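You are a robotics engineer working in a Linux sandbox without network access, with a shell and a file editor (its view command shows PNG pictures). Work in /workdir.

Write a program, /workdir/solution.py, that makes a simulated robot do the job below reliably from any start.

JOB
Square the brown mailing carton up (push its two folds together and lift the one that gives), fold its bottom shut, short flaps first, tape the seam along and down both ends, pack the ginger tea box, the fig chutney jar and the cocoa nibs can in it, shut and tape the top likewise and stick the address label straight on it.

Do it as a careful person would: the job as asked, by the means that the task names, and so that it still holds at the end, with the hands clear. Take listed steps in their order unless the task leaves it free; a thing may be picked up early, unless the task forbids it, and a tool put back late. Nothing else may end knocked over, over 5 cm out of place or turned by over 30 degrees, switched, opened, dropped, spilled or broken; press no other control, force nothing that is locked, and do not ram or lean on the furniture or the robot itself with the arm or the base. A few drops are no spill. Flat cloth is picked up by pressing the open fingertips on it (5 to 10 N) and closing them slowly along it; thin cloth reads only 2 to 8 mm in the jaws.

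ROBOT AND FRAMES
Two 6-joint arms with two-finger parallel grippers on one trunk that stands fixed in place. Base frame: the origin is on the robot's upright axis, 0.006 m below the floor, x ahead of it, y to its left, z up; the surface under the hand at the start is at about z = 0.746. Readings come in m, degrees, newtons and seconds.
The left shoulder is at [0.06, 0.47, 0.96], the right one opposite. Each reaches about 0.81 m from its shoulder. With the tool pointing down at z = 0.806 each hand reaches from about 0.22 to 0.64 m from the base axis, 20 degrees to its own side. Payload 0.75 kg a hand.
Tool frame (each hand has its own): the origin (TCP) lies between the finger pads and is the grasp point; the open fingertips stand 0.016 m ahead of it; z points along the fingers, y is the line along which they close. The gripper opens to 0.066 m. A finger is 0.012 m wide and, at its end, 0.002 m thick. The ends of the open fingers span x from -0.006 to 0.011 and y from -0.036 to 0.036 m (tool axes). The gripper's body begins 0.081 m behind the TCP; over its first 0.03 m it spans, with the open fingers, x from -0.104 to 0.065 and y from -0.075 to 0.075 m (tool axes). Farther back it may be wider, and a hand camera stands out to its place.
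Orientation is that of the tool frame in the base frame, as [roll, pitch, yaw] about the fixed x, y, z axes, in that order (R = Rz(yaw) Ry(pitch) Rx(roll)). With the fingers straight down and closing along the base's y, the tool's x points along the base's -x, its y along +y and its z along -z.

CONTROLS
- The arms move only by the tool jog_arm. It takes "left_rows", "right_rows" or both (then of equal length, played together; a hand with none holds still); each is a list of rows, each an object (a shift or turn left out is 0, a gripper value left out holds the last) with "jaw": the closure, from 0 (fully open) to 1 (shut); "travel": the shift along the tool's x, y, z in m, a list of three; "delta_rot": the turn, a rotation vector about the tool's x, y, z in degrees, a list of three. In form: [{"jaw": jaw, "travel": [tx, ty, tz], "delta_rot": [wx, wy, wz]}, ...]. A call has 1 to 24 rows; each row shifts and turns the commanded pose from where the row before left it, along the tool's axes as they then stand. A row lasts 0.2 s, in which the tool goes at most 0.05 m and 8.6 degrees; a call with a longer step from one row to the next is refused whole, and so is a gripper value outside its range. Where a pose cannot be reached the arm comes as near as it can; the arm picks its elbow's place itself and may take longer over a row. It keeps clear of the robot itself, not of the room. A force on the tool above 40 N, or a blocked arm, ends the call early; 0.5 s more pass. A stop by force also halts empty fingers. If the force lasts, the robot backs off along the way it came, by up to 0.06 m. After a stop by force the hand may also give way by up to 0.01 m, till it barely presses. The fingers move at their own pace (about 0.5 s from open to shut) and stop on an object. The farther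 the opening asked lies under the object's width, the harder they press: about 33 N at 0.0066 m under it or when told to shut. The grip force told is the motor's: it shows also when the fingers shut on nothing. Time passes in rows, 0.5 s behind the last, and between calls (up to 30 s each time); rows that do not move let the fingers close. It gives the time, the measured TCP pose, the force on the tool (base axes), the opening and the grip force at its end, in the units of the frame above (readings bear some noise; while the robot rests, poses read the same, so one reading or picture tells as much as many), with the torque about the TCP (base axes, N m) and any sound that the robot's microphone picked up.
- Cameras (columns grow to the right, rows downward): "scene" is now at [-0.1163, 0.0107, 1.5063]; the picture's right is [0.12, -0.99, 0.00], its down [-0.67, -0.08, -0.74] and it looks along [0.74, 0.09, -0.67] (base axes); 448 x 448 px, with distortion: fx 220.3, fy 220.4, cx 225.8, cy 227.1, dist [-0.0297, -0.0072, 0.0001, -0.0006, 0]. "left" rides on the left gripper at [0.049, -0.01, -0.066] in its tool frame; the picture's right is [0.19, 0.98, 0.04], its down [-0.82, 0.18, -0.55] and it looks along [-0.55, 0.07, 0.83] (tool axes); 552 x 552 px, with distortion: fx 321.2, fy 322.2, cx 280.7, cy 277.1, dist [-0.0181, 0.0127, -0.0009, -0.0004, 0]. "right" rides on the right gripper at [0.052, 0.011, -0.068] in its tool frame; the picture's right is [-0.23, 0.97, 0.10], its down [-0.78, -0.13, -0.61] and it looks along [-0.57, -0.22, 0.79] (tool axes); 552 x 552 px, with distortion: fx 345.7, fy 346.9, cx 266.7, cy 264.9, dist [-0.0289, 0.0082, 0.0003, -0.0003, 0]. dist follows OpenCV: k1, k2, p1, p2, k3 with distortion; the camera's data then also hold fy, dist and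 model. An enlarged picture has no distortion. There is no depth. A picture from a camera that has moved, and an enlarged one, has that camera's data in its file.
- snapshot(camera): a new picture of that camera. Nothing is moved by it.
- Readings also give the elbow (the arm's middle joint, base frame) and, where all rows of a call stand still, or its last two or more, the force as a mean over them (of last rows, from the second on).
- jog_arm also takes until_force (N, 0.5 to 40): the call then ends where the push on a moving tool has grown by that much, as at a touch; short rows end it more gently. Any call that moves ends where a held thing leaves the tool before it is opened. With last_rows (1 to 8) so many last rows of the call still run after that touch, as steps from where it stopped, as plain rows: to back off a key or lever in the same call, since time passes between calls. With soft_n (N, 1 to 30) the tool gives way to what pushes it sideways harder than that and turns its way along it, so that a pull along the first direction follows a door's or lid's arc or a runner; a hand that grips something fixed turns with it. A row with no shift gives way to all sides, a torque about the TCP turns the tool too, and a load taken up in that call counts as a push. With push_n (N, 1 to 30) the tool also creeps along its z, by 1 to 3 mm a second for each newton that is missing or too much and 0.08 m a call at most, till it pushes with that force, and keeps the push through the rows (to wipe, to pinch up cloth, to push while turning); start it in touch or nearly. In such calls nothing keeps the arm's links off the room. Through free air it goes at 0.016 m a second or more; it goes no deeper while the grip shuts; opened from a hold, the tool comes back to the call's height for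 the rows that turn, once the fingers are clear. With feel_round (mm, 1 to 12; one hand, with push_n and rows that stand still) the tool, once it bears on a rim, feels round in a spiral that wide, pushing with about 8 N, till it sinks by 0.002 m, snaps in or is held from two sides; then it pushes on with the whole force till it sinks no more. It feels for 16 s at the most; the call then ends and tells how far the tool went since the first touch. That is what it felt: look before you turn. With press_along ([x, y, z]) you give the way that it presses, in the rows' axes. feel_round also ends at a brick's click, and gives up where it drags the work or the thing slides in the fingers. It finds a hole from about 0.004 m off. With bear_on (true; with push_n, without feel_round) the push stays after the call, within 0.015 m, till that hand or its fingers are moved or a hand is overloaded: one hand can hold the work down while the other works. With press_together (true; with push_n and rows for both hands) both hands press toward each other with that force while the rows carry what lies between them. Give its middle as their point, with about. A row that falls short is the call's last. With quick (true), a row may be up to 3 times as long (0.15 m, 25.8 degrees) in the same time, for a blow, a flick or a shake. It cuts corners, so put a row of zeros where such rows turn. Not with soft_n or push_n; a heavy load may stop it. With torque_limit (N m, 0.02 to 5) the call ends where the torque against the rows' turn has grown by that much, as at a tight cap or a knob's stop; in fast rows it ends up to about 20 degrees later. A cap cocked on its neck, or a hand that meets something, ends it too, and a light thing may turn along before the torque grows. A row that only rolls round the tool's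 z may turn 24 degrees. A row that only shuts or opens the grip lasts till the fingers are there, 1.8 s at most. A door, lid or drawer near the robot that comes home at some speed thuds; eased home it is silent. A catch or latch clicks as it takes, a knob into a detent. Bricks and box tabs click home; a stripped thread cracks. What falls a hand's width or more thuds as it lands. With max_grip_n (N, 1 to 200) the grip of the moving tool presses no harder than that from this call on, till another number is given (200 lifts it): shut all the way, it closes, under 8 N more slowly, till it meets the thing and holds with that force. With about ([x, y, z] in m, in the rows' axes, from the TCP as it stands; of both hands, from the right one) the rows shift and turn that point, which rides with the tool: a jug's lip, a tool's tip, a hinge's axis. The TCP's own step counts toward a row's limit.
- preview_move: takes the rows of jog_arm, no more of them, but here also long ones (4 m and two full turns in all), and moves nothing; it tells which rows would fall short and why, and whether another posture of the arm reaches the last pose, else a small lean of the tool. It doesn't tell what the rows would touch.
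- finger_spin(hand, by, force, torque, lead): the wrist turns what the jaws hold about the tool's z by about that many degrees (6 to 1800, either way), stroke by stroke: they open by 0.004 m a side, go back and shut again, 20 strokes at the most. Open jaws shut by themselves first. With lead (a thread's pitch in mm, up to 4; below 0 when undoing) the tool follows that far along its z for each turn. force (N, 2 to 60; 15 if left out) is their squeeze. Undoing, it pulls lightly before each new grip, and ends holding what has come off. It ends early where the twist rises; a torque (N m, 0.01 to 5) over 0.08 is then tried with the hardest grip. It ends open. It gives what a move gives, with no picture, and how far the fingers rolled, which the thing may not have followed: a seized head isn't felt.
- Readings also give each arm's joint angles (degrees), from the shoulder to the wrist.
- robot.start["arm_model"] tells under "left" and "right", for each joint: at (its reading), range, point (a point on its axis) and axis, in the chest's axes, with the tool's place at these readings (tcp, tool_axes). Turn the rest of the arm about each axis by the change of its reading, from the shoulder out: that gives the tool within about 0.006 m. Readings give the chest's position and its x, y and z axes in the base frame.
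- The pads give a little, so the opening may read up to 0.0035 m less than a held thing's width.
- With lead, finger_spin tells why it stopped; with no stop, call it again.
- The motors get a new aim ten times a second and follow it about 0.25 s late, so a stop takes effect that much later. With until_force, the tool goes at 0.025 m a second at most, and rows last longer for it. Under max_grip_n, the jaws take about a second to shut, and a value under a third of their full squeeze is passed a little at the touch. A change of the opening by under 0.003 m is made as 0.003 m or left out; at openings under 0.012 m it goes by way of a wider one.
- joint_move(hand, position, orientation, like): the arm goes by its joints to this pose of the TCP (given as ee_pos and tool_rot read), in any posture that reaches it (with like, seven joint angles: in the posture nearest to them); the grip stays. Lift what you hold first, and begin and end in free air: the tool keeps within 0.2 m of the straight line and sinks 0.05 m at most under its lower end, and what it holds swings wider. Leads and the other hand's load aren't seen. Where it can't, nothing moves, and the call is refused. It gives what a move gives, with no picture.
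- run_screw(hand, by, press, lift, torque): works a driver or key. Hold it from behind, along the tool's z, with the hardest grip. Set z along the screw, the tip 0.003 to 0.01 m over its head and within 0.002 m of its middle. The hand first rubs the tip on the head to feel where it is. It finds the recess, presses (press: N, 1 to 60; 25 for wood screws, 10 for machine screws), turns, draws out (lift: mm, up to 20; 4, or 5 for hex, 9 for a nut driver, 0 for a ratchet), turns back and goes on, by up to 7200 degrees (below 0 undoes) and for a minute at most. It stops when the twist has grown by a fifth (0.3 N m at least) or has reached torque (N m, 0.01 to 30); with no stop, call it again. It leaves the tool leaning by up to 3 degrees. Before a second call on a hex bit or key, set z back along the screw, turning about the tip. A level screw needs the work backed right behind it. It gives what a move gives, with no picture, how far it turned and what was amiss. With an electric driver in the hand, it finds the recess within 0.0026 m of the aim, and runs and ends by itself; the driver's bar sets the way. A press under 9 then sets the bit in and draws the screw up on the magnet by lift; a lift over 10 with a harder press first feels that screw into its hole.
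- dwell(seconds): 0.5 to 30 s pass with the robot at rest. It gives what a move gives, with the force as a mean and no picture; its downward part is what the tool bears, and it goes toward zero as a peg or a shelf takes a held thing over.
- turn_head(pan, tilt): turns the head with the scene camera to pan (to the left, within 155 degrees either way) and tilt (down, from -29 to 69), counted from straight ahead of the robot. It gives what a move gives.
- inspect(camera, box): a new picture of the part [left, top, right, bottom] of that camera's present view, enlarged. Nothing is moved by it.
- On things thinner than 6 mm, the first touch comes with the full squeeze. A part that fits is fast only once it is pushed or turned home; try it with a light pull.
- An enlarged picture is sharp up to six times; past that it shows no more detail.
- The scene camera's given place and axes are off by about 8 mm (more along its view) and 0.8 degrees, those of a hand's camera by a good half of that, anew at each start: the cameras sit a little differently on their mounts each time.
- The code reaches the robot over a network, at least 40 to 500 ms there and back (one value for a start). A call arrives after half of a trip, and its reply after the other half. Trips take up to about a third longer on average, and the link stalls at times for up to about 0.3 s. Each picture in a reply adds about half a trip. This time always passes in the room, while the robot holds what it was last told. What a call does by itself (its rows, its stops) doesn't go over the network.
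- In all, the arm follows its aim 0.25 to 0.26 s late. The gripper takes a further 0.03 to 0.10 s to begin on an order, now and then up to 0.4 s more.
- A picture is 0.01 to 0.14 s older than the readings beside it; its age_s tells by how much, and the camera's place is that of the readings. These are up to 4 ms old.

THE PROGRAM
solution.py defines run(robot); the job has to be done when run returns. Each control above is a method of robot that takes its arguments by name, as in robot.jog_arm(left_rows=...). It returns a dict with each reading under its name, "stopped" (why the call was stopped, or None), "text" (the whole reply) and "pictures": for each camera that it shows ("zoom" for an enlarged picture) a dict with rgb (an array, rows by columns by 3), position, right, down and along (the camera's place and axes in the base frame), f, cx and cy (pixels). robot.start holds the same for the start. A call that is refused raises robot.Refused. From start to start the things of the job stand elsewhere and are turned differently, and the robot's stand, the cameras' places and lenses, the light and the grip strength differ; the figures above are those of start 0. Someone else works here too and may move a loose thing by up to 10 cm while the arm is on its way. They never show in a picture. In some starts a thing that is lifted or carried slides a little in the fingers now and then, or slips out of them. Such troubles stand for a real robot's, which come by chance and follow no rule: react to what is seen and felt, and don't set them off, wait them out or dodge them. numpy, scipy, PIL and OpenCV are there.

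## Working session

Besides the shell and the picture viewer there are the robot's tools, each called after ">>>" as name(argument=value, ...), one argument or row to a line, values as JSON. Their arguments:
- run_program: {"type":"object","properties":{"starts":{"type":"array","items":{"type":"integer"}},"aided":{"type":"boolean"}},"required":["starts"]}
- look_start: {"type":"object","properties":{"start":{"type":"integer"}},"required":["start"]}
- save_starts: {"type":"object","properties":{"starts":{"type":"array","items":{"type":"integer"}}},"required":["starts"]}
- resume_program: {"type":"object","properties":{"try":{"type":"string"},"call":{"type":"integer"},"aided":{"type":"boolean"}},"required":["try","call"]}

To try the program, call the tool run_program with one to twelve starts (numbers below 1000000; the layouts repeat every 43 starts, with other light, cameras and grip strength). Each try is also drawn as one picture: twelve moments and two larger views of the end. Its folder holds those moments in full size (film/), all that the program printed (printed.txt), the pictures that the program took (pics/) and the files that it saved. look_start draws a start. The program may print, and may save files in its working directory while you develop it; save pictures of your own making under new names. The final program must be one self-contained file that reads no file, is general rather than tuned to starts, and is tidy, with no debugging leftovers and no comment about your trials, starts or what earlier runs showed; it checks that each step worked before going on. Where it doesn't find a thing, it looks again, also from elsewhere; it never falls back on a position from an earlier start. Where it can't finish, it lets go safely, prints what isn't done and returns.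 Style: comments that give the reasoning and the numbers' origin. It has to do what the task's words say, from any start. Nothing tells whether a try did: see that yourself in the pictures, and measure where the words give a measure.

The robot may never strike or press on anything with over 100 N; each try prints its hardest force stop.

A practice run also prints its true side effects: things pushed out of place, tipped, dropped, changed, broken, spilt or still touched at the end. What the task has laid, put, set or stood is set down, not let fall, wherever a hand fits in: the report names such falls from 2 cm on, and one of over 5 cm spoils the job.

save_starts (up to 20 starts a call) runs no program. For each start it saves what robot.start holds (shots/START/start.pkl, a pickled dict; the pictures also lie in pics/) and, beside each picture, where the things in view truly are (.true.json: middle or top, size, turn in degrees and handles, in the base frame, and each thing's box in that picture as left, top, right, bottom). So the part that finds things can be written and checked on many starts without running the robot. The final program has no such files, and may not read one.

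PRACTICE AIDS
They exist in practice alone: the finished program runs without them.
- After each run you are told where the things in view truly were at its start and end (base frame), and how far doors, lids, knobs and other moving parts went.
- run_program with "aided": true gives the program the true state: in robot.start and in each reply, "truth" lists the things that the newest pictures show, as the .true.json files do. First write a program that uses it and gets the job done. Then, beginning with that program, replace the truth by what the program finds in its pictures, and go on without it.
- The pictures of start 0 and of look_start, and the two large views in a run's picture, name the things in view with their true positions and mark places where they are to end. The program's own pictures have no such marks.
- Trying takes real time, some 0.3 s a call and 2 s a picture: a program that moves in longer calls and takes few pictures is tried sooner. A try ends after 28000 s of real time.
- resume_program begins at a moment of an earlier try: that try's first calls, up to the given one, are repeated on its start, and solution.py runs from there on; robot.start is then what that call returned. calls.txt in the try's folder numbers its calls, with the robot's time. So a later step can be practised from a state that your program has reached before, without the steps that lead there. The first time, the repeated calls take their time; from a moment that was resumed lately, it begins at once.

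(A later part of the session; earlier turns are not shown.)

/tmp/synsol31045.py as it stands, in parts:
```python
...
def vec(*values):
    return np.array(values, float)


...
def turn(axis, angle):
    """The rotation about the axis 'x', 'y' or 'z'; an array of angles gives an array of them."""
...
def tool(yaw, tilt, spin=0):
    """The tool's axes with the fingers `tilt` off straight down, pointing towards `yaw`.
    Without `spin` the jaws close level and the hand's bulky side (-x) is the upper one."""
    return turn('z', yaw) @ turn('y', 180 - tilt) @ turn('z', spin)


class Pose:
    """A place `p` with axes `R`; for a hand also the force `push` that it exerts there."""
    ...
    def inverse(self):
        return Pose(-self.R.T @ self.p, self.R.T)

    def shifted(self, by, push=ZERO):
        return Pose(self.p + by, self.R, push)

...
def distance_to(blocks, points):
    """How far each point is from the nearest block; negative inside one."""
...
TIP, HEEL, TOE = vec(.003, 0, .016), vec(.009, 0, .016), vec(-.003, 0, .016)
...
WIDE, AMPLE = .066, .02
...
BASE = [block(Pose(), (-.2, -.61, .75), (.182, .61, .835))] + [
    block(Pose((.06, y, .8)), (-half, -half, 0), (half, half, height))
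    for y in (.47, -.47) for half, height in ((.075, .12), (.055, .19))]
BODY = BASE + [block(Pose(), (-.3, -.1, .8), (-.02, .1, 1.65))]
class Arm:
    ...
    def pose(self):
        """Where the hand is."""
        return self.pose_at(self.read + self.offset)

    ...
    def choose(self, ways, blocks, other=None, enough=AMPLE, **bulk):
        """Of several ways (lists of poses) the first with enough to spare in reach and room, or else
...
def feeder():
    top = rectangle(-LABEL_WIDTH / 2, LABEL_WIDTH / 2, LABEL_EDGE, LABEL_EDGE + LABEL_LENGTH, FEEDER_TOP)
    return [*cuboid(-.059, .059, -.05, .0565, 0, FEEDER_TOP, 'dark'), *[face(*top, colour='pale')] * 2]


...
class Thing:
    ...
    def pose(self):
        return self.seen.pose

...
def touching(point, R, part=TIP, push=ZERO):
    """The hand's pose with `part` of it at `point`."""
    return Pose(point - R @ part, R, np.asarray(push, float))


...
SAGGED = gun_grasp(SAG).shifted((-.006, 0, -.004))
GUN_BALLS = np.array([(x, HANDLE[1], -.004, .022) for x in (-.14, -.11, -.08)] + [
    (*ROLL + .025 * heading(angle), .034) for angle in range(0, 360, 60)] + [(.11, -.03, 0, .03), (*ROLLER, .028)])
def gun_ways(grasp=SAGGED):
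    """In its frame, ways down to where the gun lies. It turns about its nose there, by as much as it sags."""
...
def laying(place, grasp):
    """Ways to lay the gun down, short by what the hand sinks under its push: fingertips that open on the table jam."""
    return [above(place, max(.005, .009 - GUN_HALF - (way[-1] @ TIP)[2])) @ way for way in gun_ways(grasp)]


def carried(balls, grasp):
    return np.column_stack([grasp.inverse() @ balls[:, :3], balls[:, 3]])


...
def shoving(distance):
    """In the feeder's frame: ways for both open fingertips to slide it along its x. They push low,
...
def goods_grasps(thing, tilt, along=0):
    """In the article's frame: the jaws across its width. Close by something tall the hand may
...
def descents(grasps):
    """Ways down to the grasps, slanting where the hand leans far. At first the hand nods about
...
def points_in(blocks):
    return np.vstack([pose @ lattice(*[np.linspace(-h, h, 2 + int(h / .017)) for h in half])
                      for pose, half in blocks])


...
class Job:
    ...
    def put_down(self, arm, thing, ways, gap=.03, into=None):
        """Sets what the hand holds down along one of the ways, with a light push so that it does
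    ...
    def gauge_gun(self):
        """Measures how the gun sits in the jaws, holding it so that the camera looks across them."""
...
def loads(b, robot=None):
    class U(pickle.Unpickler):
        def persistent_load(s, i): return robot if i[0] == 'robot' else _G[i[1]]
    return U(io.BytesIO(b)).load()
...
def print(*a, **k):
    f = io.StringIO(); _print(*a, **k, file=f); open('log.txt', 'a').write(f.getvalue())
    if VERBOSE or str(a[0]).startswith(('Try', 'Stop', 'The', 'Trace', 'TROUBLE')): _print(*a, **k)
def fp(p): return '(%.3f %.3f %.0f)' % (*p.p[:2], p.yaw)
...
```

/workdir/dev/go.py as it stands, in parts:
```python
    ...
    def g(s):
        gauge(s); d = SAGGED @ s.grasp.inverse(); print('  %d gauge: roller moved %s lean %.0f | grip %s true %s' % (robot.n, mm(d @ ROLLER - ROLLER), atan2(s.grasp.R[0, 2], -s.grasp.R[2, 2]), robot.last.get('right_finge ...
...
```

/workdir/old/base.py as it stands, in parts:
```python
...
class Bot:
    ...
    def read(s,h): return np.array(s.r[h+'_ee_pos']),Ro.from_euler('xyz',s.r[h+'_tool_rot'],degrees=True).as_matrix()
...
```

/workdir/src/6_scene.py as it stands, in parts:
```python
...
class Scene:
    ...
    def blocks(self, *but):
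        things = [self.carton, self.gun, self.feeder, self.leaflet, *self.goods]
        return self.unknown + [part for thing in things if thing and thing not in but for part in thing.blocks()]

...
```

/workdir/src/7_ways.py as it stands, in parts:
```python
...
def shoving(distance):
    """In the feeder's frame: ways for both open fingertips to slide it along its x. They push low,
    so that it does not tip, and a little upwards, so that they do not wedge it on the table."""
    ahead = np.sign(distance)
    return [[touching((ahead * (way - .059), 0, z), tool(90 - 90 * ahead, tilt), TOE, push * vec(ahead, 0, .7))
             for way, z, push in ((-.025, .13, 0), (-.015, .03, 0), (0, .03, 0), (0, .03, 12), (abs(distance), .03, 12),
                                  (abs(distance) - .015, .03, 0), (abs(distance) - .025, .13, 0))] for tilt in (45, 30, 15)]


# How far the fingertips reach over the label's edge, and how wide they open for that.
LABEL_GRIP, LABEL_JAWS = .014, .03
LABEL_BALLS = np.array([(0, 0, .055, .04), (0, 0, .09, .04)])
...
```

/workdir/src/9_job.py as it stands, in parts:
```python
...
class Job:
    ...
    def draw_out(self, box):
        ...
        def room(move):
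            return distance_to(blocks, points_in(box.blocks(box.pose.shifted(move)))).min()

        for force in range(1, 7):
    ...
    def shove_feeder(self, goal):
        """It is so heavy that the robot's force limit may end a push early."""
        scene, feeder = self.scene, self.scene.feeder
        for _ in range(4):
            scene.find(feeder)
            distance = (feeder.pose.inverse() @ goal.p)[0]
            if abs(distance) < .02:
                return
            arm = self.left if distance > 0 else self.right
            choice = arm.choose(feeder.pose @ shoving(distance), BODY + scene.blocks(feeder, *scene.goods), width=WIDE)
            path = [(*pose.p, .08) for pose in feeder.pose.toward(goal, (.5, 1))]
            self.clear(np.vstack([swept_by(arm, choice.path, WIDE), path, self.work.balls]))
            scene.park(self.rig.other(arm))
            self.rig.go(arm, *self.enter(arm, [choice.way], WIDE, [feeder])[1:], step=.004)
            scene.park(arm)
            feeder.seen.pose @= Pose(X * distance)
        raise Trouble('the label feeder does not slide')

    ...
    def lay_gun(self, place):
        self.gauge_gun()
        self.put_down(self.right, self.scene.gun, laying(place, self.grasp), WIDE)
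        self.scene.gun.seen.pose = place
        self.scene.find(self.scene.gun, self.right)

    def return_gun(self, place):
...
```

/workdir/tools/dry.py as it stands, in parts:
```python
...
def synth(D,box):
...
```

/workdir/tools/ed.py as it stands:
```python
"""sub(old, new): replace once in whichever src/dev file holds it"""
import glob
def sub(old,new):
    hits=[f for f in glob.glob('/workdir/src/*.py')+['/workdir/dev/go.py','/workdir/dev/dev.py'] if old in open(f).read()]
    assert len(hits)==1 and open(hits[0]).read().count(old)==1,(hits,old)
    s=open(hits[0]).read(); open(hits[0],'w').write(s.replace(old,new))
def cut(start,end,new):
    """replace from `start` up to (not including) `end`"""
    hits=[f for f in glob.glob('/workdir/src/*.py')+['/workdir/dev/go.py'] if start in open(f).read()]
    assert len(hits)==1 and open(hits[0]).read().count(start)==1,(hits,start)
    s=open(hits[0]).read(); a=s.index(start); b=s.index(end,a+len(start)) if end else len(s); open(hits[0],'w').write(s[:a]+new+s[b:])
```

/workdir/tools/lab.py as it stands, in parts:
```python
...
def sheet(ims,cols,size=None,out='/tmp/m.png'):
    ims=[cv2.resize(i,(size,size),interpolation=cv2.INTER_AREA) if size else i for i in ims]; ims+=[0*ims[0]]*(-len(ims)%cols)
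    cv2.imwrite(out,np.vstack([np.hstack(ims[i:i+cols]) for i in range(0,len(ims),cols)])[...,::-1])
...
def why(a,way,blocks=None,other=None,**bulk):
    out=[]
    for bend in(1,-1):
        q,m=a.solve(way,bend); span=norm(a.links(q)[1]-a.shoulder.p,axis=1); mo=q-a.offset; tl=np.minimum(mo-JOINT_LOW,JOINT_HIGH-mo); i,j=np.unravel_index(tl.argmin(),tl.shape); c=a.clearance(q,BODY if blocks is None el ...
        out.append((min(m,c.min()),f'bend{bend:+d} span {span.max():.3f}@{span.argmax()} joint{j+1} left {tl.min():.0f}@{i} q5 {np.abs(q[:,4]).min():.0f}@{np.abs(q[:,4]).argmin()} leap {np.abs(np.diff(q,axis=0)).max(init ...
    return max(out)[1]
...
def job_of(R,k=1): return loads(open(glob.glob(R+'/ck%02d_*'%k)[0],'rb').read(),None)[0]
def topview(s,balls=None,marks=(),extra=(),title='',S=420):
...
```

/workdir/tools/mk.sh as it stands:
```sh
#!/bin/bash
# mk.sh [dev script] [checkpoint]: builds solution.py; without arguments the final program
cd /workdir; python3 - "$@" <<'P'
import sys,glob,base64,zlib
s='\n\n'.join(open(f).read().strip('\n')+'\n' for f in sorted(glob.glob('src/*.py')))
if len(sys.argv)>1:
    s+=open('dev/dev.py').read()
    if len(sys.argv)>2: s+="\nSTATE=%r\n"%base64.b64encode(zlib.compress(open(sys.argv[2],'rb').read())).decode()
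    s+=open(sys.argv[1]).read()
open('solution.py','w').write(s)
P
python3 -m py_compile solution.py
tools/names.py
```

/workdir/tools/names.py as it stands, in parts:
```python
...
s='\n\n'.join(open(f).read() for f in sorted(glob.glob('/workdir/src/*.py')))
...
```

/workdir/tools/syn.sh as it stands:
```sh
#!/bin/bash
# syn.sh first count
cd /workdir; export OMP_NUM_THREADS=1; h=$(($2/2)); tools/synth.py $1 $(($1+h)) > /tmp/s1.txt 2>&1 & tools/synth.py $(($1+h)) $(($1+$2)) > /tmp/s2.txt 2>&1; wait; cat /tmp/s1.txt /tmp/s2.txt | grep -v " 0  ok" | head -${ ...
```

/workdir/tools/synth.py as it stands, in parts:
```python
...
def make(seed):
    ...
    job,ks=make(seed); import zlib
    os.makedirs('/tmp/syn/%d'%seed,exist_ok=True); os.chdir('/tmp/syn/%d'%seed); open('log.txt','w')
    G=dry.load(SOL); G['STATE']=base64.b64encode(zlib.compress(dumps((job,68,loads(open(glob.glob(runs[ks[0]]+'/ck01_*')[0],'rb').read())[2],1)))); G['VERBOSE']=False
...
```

```bash
cd /workdir && for s in 42 161 263; do echo "--- $s"; grep "enter\|TROUBLE\|==\|spot\|hand)" /tmp/syn/$s/log.txt | grep -v "lay_strip" | cut -c1-140 | head -${N:-34}; done; cat > /tmp/a.py <<'E'
import sys; sys.argv=['x']; __name__='x'
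exec(open('/workdir/tools/synth.py').read())
ims=[]
for seed in (164,187,192,275):
    j,_=make(seed); s=j.scene; a=j.right; print(seed,fp(s.gun.pose))
    for w,l in zip(s.gun.pose@gun_ways(),laying(s.gun.pose,SAGGED)): print('  ',why(a,w,BODY,width=WIDE),'|',why(a,l,BODY,width=.022,load=carried(GUN_BALLS,SAGGED)))
    ims.append(topview(s,title=str(seed)))
for seed,k in ((42,7),(263,12)): ims.append(topview(job_of('/tmp/syn/%d'%seed,k).scene,title=str(seed)))
for seed in (161,263): ims.append(topview(make(seed)[0].scene,title=str(seed)))
sheet(ims,2)
E
python3 /tmp/a.py
```

```text
--- 42
== 1 square the carton up n=68 t=0
  spot (0.329 -0.266 -83) -0.001 ['gin', 'coc', 'fig'] 1s
  spot (0.319 -0.236 -90) 0.012 ['gin', 'coc', 'fig'] 2s
  spot (0.380 -0.207 -72) 0.004 ['gin', 'coc', 'fig'] 18s
  69 enter right 0.009 #7 [ 59.  51.  41.  -7.  93. -61.] ['pick', 'hover']
  73 look can(hand) q1.00 (0.346 0.019 -90) moved [0 0] width=0.054 height=0.0725 err [   7 -188] 0 [0.058, 0.058, 0.067]
  82 enter left 0.009 #2 [-62.  22.  96.  -7.  49.  71.] ['pick', 'hover']
  86 look tea_box(hand) q1.00 (0.256 0.006 -128) moved [0 0] length=0.086 width=0.045 height=0.06 err [ -15 -123] 86 [0.085, 0.042, 0.057]
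  96 enter right 0.011 #0 [ 58.  31.  75.   5.  68. 146.] ['pick', 'hover']
  100 look jar(hand) q1.00 (0.322 -0.055 -90) moved [0 0] width=0.052 height=0.066 err [ -88 -174] -0 [0.052, 0.052, 0.066]
  spot (0.319 -0.236 -90) 0.012 ['coc'] 2s
  120 look can(hand) q1.00 (0.400 -0.600 -20) moved [0 0] width=0.054 height=0.0725 err [  61 -807] -0 [0.058, 0.058, 0.067]
  spot (0.325 -0.235 -90) 0.012 [] 0s
  132 enter left 0.005 #5 [-70.  56.  47.   0.  42.   0.] ['make_room', 'drag']
  134 enter right 0.008 #4 [ 25.  -7. 143.   0.  44.  25.] ['make_room', 'drag']
  spot (0.325 -0.235 -90) 0.012 [] 0s
== 2 stand it up n=148 t=236
  148 enter left 0.008 #1 [-57.  39.  98.  36. -49.  47.] ['stand_up', 'roll']
== 3 fold the bottom shut n=156 t=264
== 4 tape the bottom n=176 t=329
== 5 lay the carton down n=231 t=467
  231 enter left 0.010 #1 [-56.  31. 108.  29. -49. -88.] ['lay_down', 'roll']
== 6 set it upright n=240 t=496
== 7 pack the ginger tea box n=247 t=516
TROUBLE n=247 pack bring carry: no hand can move the ginger tea box
TROUBLE n=254 pack bring carry: no hand can move the ginger tea box
  261 enter left -0.004 #5 [-31.  24.  99. -31.  51. 109.] ['pick', 'hover']
  264 look tea_box(hand) q1.00 (0.400 0.120 60) moved [0 0] length=0.086 width=0.045 height=0.06 err [129  -9] -86 [0.085, 0.042, 0.057]
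  267 enter left 0.011 #1 [-47.  35.  78. -26.  63.  86.] ['carry', 'put_down']
  276 look tea_box(hand) q1.00 (0.340 0.000 -121) moved [0 0] length=0.086 width=0.045 height=0.06 err [  69 -129] -87 [0.085, 0.042, 0.057]
  279 enter right 0.012 #0 [ -2. -19. 144.   0.  63.  -0.] ['carry', 'put_down']
  289 look tea_box(hand) q1.00 (0.260 -0.480 -2) moved [0 0] length=0.086 width=0.045 height=0.06 err [ -11 -609] 32 [0.085, 0.042, 0.057]
== 8 pack the cocoa nibs can n=298 t=647
  302 look can(hand) q1.00 (0.440 -0.600 -18) moved [0 0] width=0.054 height=0.0725 err [ 101 -807] -0 [0.058, 0.058, 0.067]
--- 161
== 1 square the carton up n=68 t=0
  spot (0.369 -0.156 -83) 0.013 ['fig'] 1s
  spot (0.380 -0.215 -74) 0.006 ['gin', 'coc', 'fig'] 16s
  spot (0.369 -0.156 -83) 0.013 ['fig'] 1s
  72 look can(hand) q1.00 (0.328 0.192 0) moved [0 0] width=0.054 height=0.0725 err [-11 -15] -0 [0.058, 0.058, 0.067]
TROUBLE n=195 square_up make_room clear bring draw_out: the ginger tea box does not come away from the robot
  spot (0.369 -0.156 -83) 0.013 ['fig'] 1s
TROUBLE n=315 square_up make_room clear bring draw_out: the ginger tea box does not come away from the robot
  spot (0.369 -0.156 -83) 0.013 ['fig'] 1s
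TROUBLE n=435 square_up make_room clear bring draw_out: the ginger tea box does not come away from the robot
  spot (0.369 -0.156 -83) 0.013 ['fig'] 1s
TROUBLE n=555 square_up make_room clear bring draw_out: the ginger tea box does not come away from the robot
  spot (0.369 -0.156 -83) 0.013 ['fig'] 1s
TROUBLE n=675 square_up make_room clear bring draw_out: the ginger tea box does not come away from the robot
--- 263
== 1 square the carton up n=68 t=0
  spot (0.326 -0.249 -83) -0.001 ['gin', 'fig'] 1s
  spot (0.365 -0.162 -66) -0.004 ['gin', 'coc', 'fig'] 16s
  spot (0.336 -0.234 -90) 0.013 ['fig'] 1s
  spot (0.350 -0.222 -76) 0.009 ['gin', 'coc', 'fig'] 12s
  73 look can(hand) q1.00 (0.327 0.080 0) moved [0 0] width=0.054 height=0.0725 err [ -12 -127] -0 [0.058, 0.058, 0.067]
  101 enter right 0.011 #1 [ 67.  35.  71.   3.  64. -20.] ['pick', 'hover']
  105 look tea_box(hand) q1.00 (0.263 0.080 -93) moved [0 0] length=0.086 width=0.045 height=0.06 err [ -8 -49] -59 [0.085, 0.042, 0.057]
  119 look jar(hand) q1.00 (0.305 -0.045 0) moved [0 0] width=0.052 height=0.066 err [-105 -164] 0 [0.052, 0.052, 0.066]
  spot (0.326 -0.234 -90) 0.013 [] 0s
  spot (0.322 -0.230 -90) 0.013 [] 0s
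  spot (0.322 -0.230 -90) 0.013 [] 0s
== 2 stand it up n=157 t=250
== 3 fold the bottom shut n=165 t=279
== 4 tape the bottom n=186 t=345
== 5 lay the carton down n=242 t=482
== 6 set it upright n=251 t=514
== 7 pack the ginger tea box n=258 t=532
  263 look tea_box(hand) q1.00 (0.440 -0.800 -41) moved [0 0] length=0.086 width=0.045 height=0.06 err [ 169 -929] -7 [0.085, 0.042, 0.057]
== 8 pack the cocoa nibs can n=271 t=573
  275 look can(hand) q1.00 (0.460 -0.660 -26) moved [0 0] width=0.054 height=0.0725 err [ 121 -867] 0 [0.058, 0.058, 0.067]
== 9 pack the fig chutney jar n=284 t=604
  288 look jar(hand) q1.00 (0.540 -0.720 -28) moved [0 0] width=0.052 height=0.066 err [ 130 -839] 0 [0.052, 0.052, 0.066]
== 10 fold the top shut n=298 t=644
== 11 tape the top n=319 t=712
== 12 stick the label on n=375 t=846
  378 enter left -0.029 #0 [-21.  73.  11. -45.  98.  90.] ['<lambda>', 'shove_feeder']
  385 enter left -0.029 #0 [-21.  73.  11. -45.  98.  90.] ['<lambda>', 'shove_feeder']
  392 enter left -0.029 #0 [-21.  73.  11. -45.  98.  90.] ['<lambda>', 'shove_feeder']
  399 enter left -0.029 #0 [-21.  73.  11. -45.  98.  90.] ['<lambda>', 'shove_feeder']
  406 enter left -0.029 #0 [-21.  73.  11. -45.  98.  90.] ['<lambda>', 'shove_feeder']
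TROUBLE n=406 label take_label persist <lambda> shove_feeder enter: the left hand has no room or no reach for its way
  414 enter left -0.029 #0 [-21.  73.  11. -45.  98.  90.] ['<lambda>', 'shove_feeder']
  421 enter left -0.029 #0 [-21.  73.  11. -45.  98.  90.] ['<lambda>', 'shove_feeder']
164 (0.233 -0.655 -65)
   bend-1 span 0.127@0 joint3 left -9@2 q5 16@0 leap 81 clear -0.040@4 | bend-1 span 0.129@0 joint3 left -9@3 q5 17@0 leap 85 clear -0.043@4
   bend-1 span 0.210@0 joint3 left -1@4 q5 7@3 leap 74 clear -0.034@4 | bend-1 span 0.213@0 joint3 left -1@4 q5 6@4 leap 72 clear -0.040@4
   bend-1 span 0.299@0 joint4 left -5@0 q5 17@4 leap 14 clear -0.021@4 | bend-1 span 0.302@0 joint4 left -5@0 q5 19@4 leap 14 clear -0.034@4
   bend+1 span 0.299@0 joint3 left 16@3 q5 31@4 leap 14 clear -0.012@4 | bend-1 span 0.302@0 joint4 left -5@0 q5 32@4 leap 14 clear -0.026@4
   bend+1 span 0.299@0 joint3 left 20@2 q5 43@4 leap 14 clear -0.003@4 | bend+1 span 0.302@0 joint3 left 20@2 q5 44@4 leap 14 clear -0.016@4
187 (0.258 -0.576 -6)
   bend-1 span 0.132@0 joint3 left -8@2 q5 28@1 leap 62 clear -0.052@4 | bend-1 span 0.134@0 joint3 left -8@2 q5 27@1 leap 61 clear -0.052@3
   bend-1 span 0.203@0 joint3 left -3@4 q5 10@4 leap 46 clear -0.037@4 | bend-1 span 0.206@0 joint3 left -3@4 q5 10@4 leap 44 clear -0.052@4
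   bend-1 span 0.285@0 joint4 left -5@0 q5 16@4 leap 14 clear -0.021@4 | bend-1 span 0.288@0 joint4 left -5@0 q5 17@4 leap 14 clear -0.037@4
   bend+1 span 0.285@0 joint3 left 12@3 q5 28@4 leap 14 clear -0.013@4 | bend+1 span 0.288@0 joint3 left 12@3 q5 30@4 leap 14 clear -0.026@4
   bend+1 span 0.285@0 joint3 left 17@2 q5 40@4 leap 14 clear 0.003@4 | bend+1 span 0.288@0 joint3 left 17@2 q5 41@4 leap 14 clear -0.016@4
192 (0.228 -0.590 -37)
   bend-1 span 0.088@0 joint3 left -19@2 q5 16@0 leap 151 clear -0.053@4 | bend-1 span 0.091@0 joint3 left -19@3 q5 18@0 leap 152 clear -0.063@3
   bend-1 span 0.180@0 joint3 left -10@4 q5 4@3 leap 136 clear -0.033@4 | bend-1 span 0.183@0 joint3 left -10@4 q5 6@3 leap 144 clear -0.060@4
   bend-1 span 0.270@0 joint4 left -3@0 q5 15@4 leap 15 clear -0.025@4 | bend-1 span 0.273@0 joint4 left -3@0 q5 17@4 leap 15 clear -0.046@4
   bend+1 span 0.270@0 joint3 left 8@3 q5 28@4 leap 15 clear -0.017@4 | bend+1 span 0.273@0 joint3 left 8@4 q5 30@4 leap 15 clear -0.039@4
   bend+1 span 0.270@0 joint3 left 13@2 q5 40@4 leap 15 clear -0.008@4 | bend+1 span 0.273@0 joint3 left 13@3 q5 42@4 leap 15 clear -0.033@4
275 (0.187 -0.555 53)
   bend-1 span 0.223@0 joint3 left 11@1 q5 40@4 leap 15 clear -0.043@1 | bend+1 span 0.224@0 joint3 left 11@1 q5 41@4 leap 15 clear -0.033@4
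   bend-1 span 0.221@0 joint3 left 6@3 q5 27@4 leap 17 clear -0.045@4 | bend-1 span 0.224@0 joint3 left 6@4 q5 28@4 leap 17 clear -0.037@4
   bend-1 span 0.242@0 joint4 left -6@0 q5 17@4 leap 16 clear -0.050@4 | bend-1 span 0.245@0 joint4 left -6@0 q5 19@4 leap 16 clear -0.037@4
   bend-1 span 0.242@0 joint4 left -6@0 q5 19@4 leap 20 clear -0.052@4 | bend-1 span 0.245@0 joint4 left -6@0 q5 21@4 leap 19 clear -0.035@4
   bend-1 span 0.242@0 joint4 left -6@0 q5 27@4 leap 29 clear -0.046@4 | bend-1 span 0.245@0 joint4 left -6@0 q5 28@4 leap 27 clear -0.036@3
```

View /tmp/m.png

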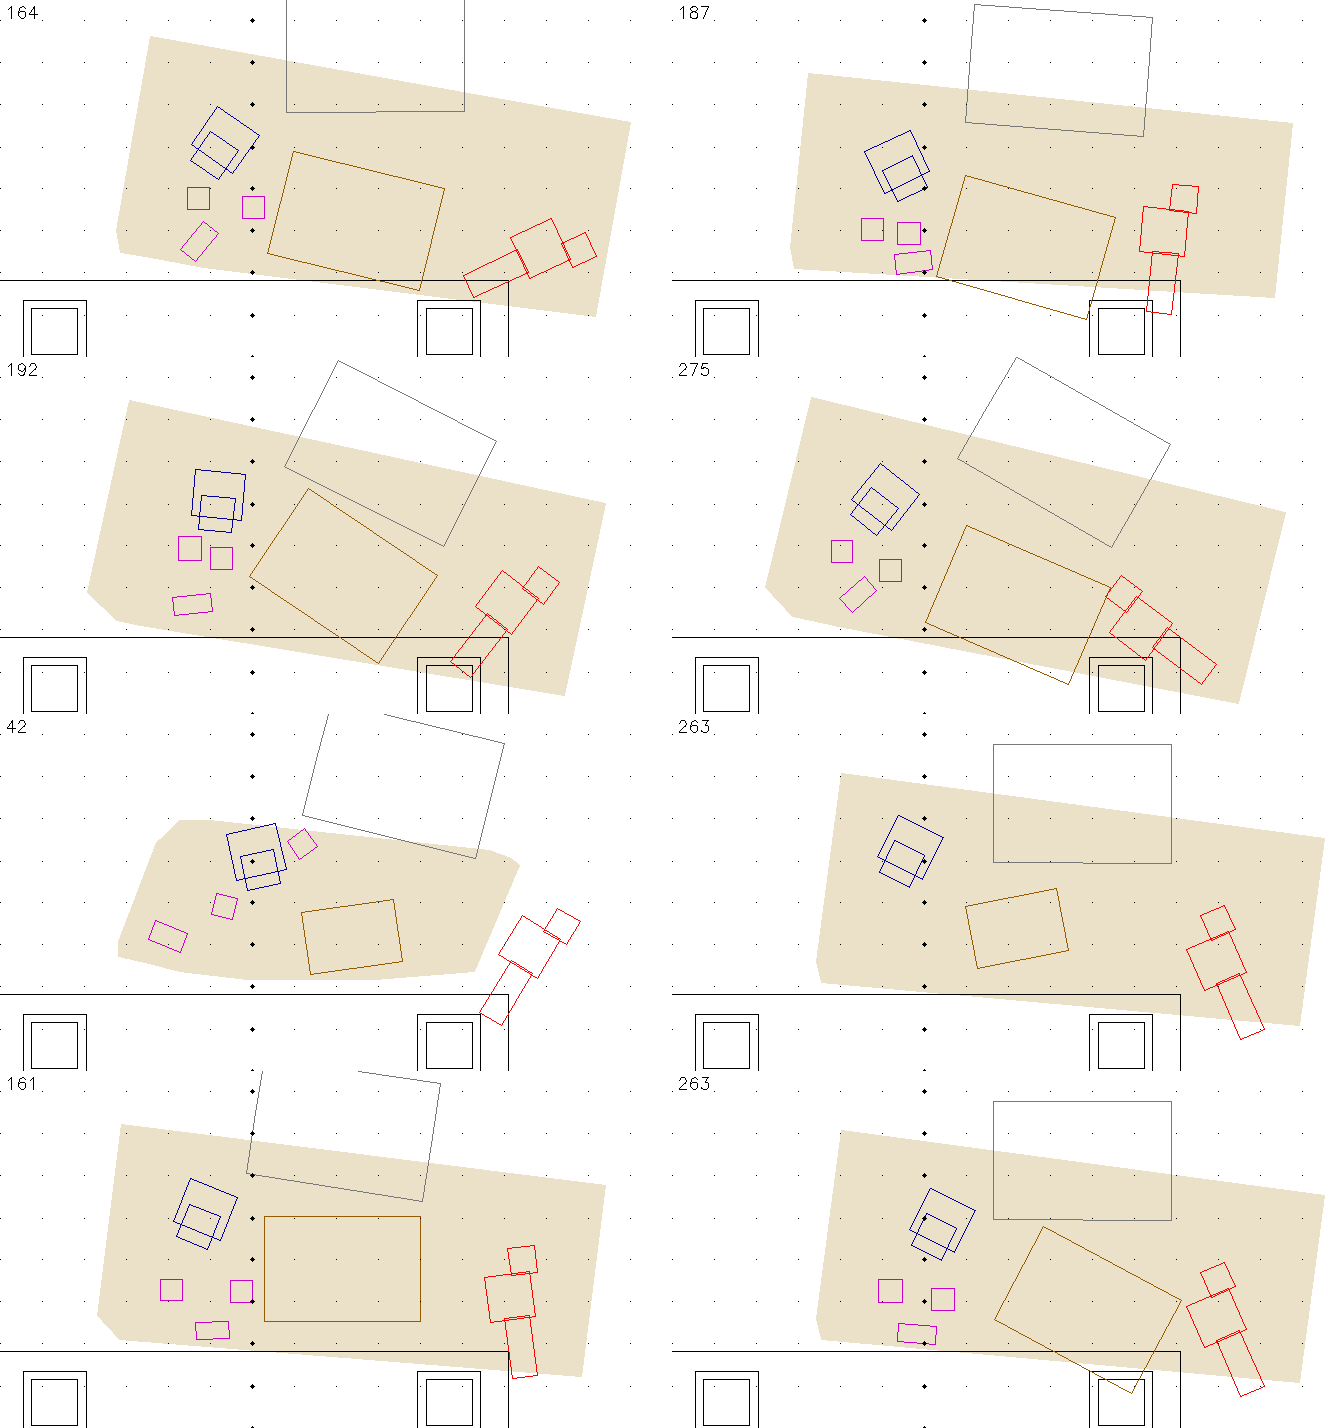

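```bash
cd /workdir && cat > /tmp/e.py <<'E'
exec(open('/workdir/tools/ed.py').read())
sub('''        self.gauge_gun()
        self.put_down(self.right, self.scene.gun, laying(place, self.grasp), WIDE)
''','''        self.gauge_gun()
        if self.right.choose(laying(place, self.grasp), BODY).margin < -.003:     # right by the robot's plate
            place = place.shifted(.02 * X)
        self.put_down(self.right, self.scene.gun, laying(place, self.grasp), WIDE)
''')
sub('''            return distance_to(blocks, points_in(box.blocks(box.pose.shifted(move)))).min()
''','''            points = points_in(box.blocks(box.pose.shifted(move)))
            return min(distance_to(BASE, points).min(), 6 * distance_to(blocks, points).min())
''')
E
python3 /tmp/e.py; tools/mk.sh dev/go.py; sed -i "s/os.makedirs('\/tmp\/syn\/%d'%seed,exist_ok=True)/shutil.rmtree('\/tmp\/syn\/%d'%seed,True); os.makedirs('\/tmp\/syn\/%d'%seed)/" tools/synth.py
cat > /tmp/a.py <<'E'
exec(open('/workdir/tools/lab.py').read())
import os
f=max(glob.glob('/tmp/syn/263/ck12*'),key=os.path.getmtime); j=loads(open(f,'rb').read(),None)[0]; s=j.scene
goal=j.feeder_home@Pose(X*-.015); d=(s.feeder.pose.inverse()@goal.p)[0]; print(fp(s.feeder.pose),d)
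for w in s.feeder.pose@shoving(d): print(why(j.left,w,BODY+s.blocks(s.feeder),width=WIDE),'|',why(j.left,w,BODY+s.blocks(s.feeder,s.leaflet),width=WIDE))
f=max(glob.glob('/tmp/syn/42/ck07*'),key=os.path.getmtime); j=loads(open(f,'rb').read(),None)[0]; s=j.scene; g=s.goods[0]; print([fp(t.pose) for t in s.goods],fp(s.feeder.pose))
for a in j.rig.arms:
  for tilt in (0,18,32):
    for w in (g.pose@descents(goods_grasps(g,tilt)))[:2]: print(a.side,tilt,why(a,w,BODY+s.blocks(g),width=WIDE),'|',why(a,w,BODY+s.blocks(g,s.carton),width=WIDE)[-16:])
sheet([topview(s,j.work.balls)],1)
E
python3 /tmp/a.py
```

```text
(0.530 0.033 -116) 0.07
bend-1 span 0.606@0 joint2 left -12@5 q5 85@4 leap 9 clear 0.044@4 | bend-1 span 0.606@0 joint2 left -12@5 q5 85@4 leap 9 clear 0.044@4
bend-1 span 0.606@0 joint2 left -9@2 q5 86@4 leap 9 clear 0.045@4 | bend-1 span 0.606@0 joint2 left -9@2 q5 86@4 leap 9 clear 0.045@4
bend-1 span 0.606@0 joint2 left -7@4 q5 88@4 leap 9 clear 0.045@4 | bend-1 span 0.606@0 joint2 left -7@4 q5 88@4 leap 9 clear 0.045@4
['(0.400 0.120 60)', '(0.440 -0.600 -18)', '(0.400 -0.700 -34)'] (0.499 0.045 -105)
left 0 bend+1 span 0.505@0 joint2 left 29@3 q5 56@3 leap 8 clear -0.016@3 | 8 clear -0.016@3
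left 0 bend-1 span 0.505@0 joint4 left 2@1 q5 56@3 leap 10 clear -0.016@3 | 0 clear -0.016@3
left 18 bend+1 span 0.528@0 joint2 left 25@3 q5 66@3 leap 8 clear -0.018@3 | 8 clear -0.018@3
left 18 bend-1 span 0.486@0 joint4 left -1@0 q5 52@3 leap 10 clear -0.010@3 | 0 clear -0.010@3
left 32 bend-1 span 0.548@0 joint5 left 18@0 q5 77@3 leap 8 clear -0.016@3 | 8 clear -0.016@3
left 32 bend-1 span 0.477@0 joint4 left 15@0 q5 54@3 leap 11 clear -0.005@3 | 1 clear -0.005@3
right 0 bend+1 span 0.606@3 joint2 left -7@3 q5 92@3 leap 12 clear -0.003@3 | 2 clear -0.003@3
right 0 bend-1 span 0.606@3 joint2 left -7@3 q5 92@3 leap 4 clear -0.005@3 | 4 clear -0.005@3
right 18 bend-1 span 0.606@1 joint6 left -10@0 q5 73@3 leap 13 clear -0.018@3 | 3 clear -0.018@3
right 18 bend-1 span 0.606@3 joint5 left -8@1 q5 109@3 leap 5 clear -0.031@1 | 5 clear -0.031@1
right 32 bend-1 span 0.581@1 joint4 left -3@0 q5 40@3 leap 12 clear -0.016@3 | 2 clear -0.016@3
right 32 bend-1 span 0.606@0 joint5 left -20@1 q5 121@0 leap 5 clear -0.056@1 | 5 clear -0.056@1
```

View /tmp/m.png

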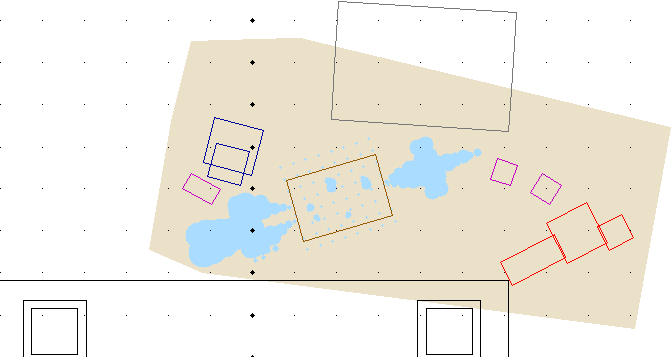

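```bash
cd /workdir && cat > /tmp/e.py <<'E'
exec(open('/workdir/tools/ed.py').read())
sub("path = [(*pose.p, .08) for pose","path = [(*pose.p, .11) for pose")
cut('''    ahead = np.sign(distance)
''','''# How far the fingertips reach''','''    ahead = np.sign(distance)
    hands = [turn('x', lean) @ tool(90 - 90 * ahead, tilt) for lean in (0, 20) for tilt in (45, 30, 15)]
    return [[touching((ahead * (way - .059), 0, z), R, TOE, push * vec(ahead, 0, .7))
             for way, z, push in ((-.025, .13, 0), (-.015, .03, 0), (0, .03, 0), (0, .03, 12), (abs(distance), .03, 12),
                                  (abs(distance) - .015, .03, 0), (abs(distance) - .025, .13, 0))] for R in hands]


''')
E
python3 /tmp/e.py; tools/mk.sh dev/go.py; diff -r old/src_127 src | grep -c '^[<>]'; export OMP_NUM_THREADS=1; (tools/synth.py - 42 164 187 161 222 > /tmp/s1.txt 2>&1 &  tools/synth.py - 192 263 25 41 140 141 > /tmp/s2.txt 2>&1; wait); cat /tmp/s1.txt /tmp/s2.txt; grep "enter" /tmp/syn/192/log.txt | tail -3
```

```text
116
42 42 989s 0  ok
164 18 -0.41 0.21 -10 881s 0  ok
187 18 -0.34 0.24 -6 1038s 0  ok
161 42 -0.38 0.18 -7 982s 0  ok
222 13 -0.39 0.28 11 946s 0  ok
192 27 -0.37 0.14 -12 537s 5 n=152 tape take_gun hover enter: the right hand has no room or no reach for its way Stopped in 4 tape the bottom the right hand has no room or no reach for its way
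263 27 -0.38 0.29 -8 982s 0  ok
25 25 1047s 0  ok
41 41 930s 0  ok
140 20 -0.35 0.28 -8 1079s 0  ok
141 12 -0.35 0.14 -10 40s 5 n=68 square_up make_room clear take_gun hover enter: the right hand has no room or no reach for its wa Stopped in 1 square the carton up the right hand has no room or no reach for its way
  271 enter right -0.033 #4 [-41. -22. 138.   0.  65.  -4.] ['let_go', 'put_down']
  271 enter right -0.035 #4 [-41. -22. 138.   0.  64.  -4.] ['take_gun', 'hover']
TROUBLE n=271 tape take_gun hover enter: the right hand has no room or no reach for its way
```

```bash
cd /workdir && tools/mk.sh dev/go.py && (nohup tools/syn.sh 300 120 > /tmp/synout.txt 2>&1 &) ; sleep 3
```

```text
(no output)
```

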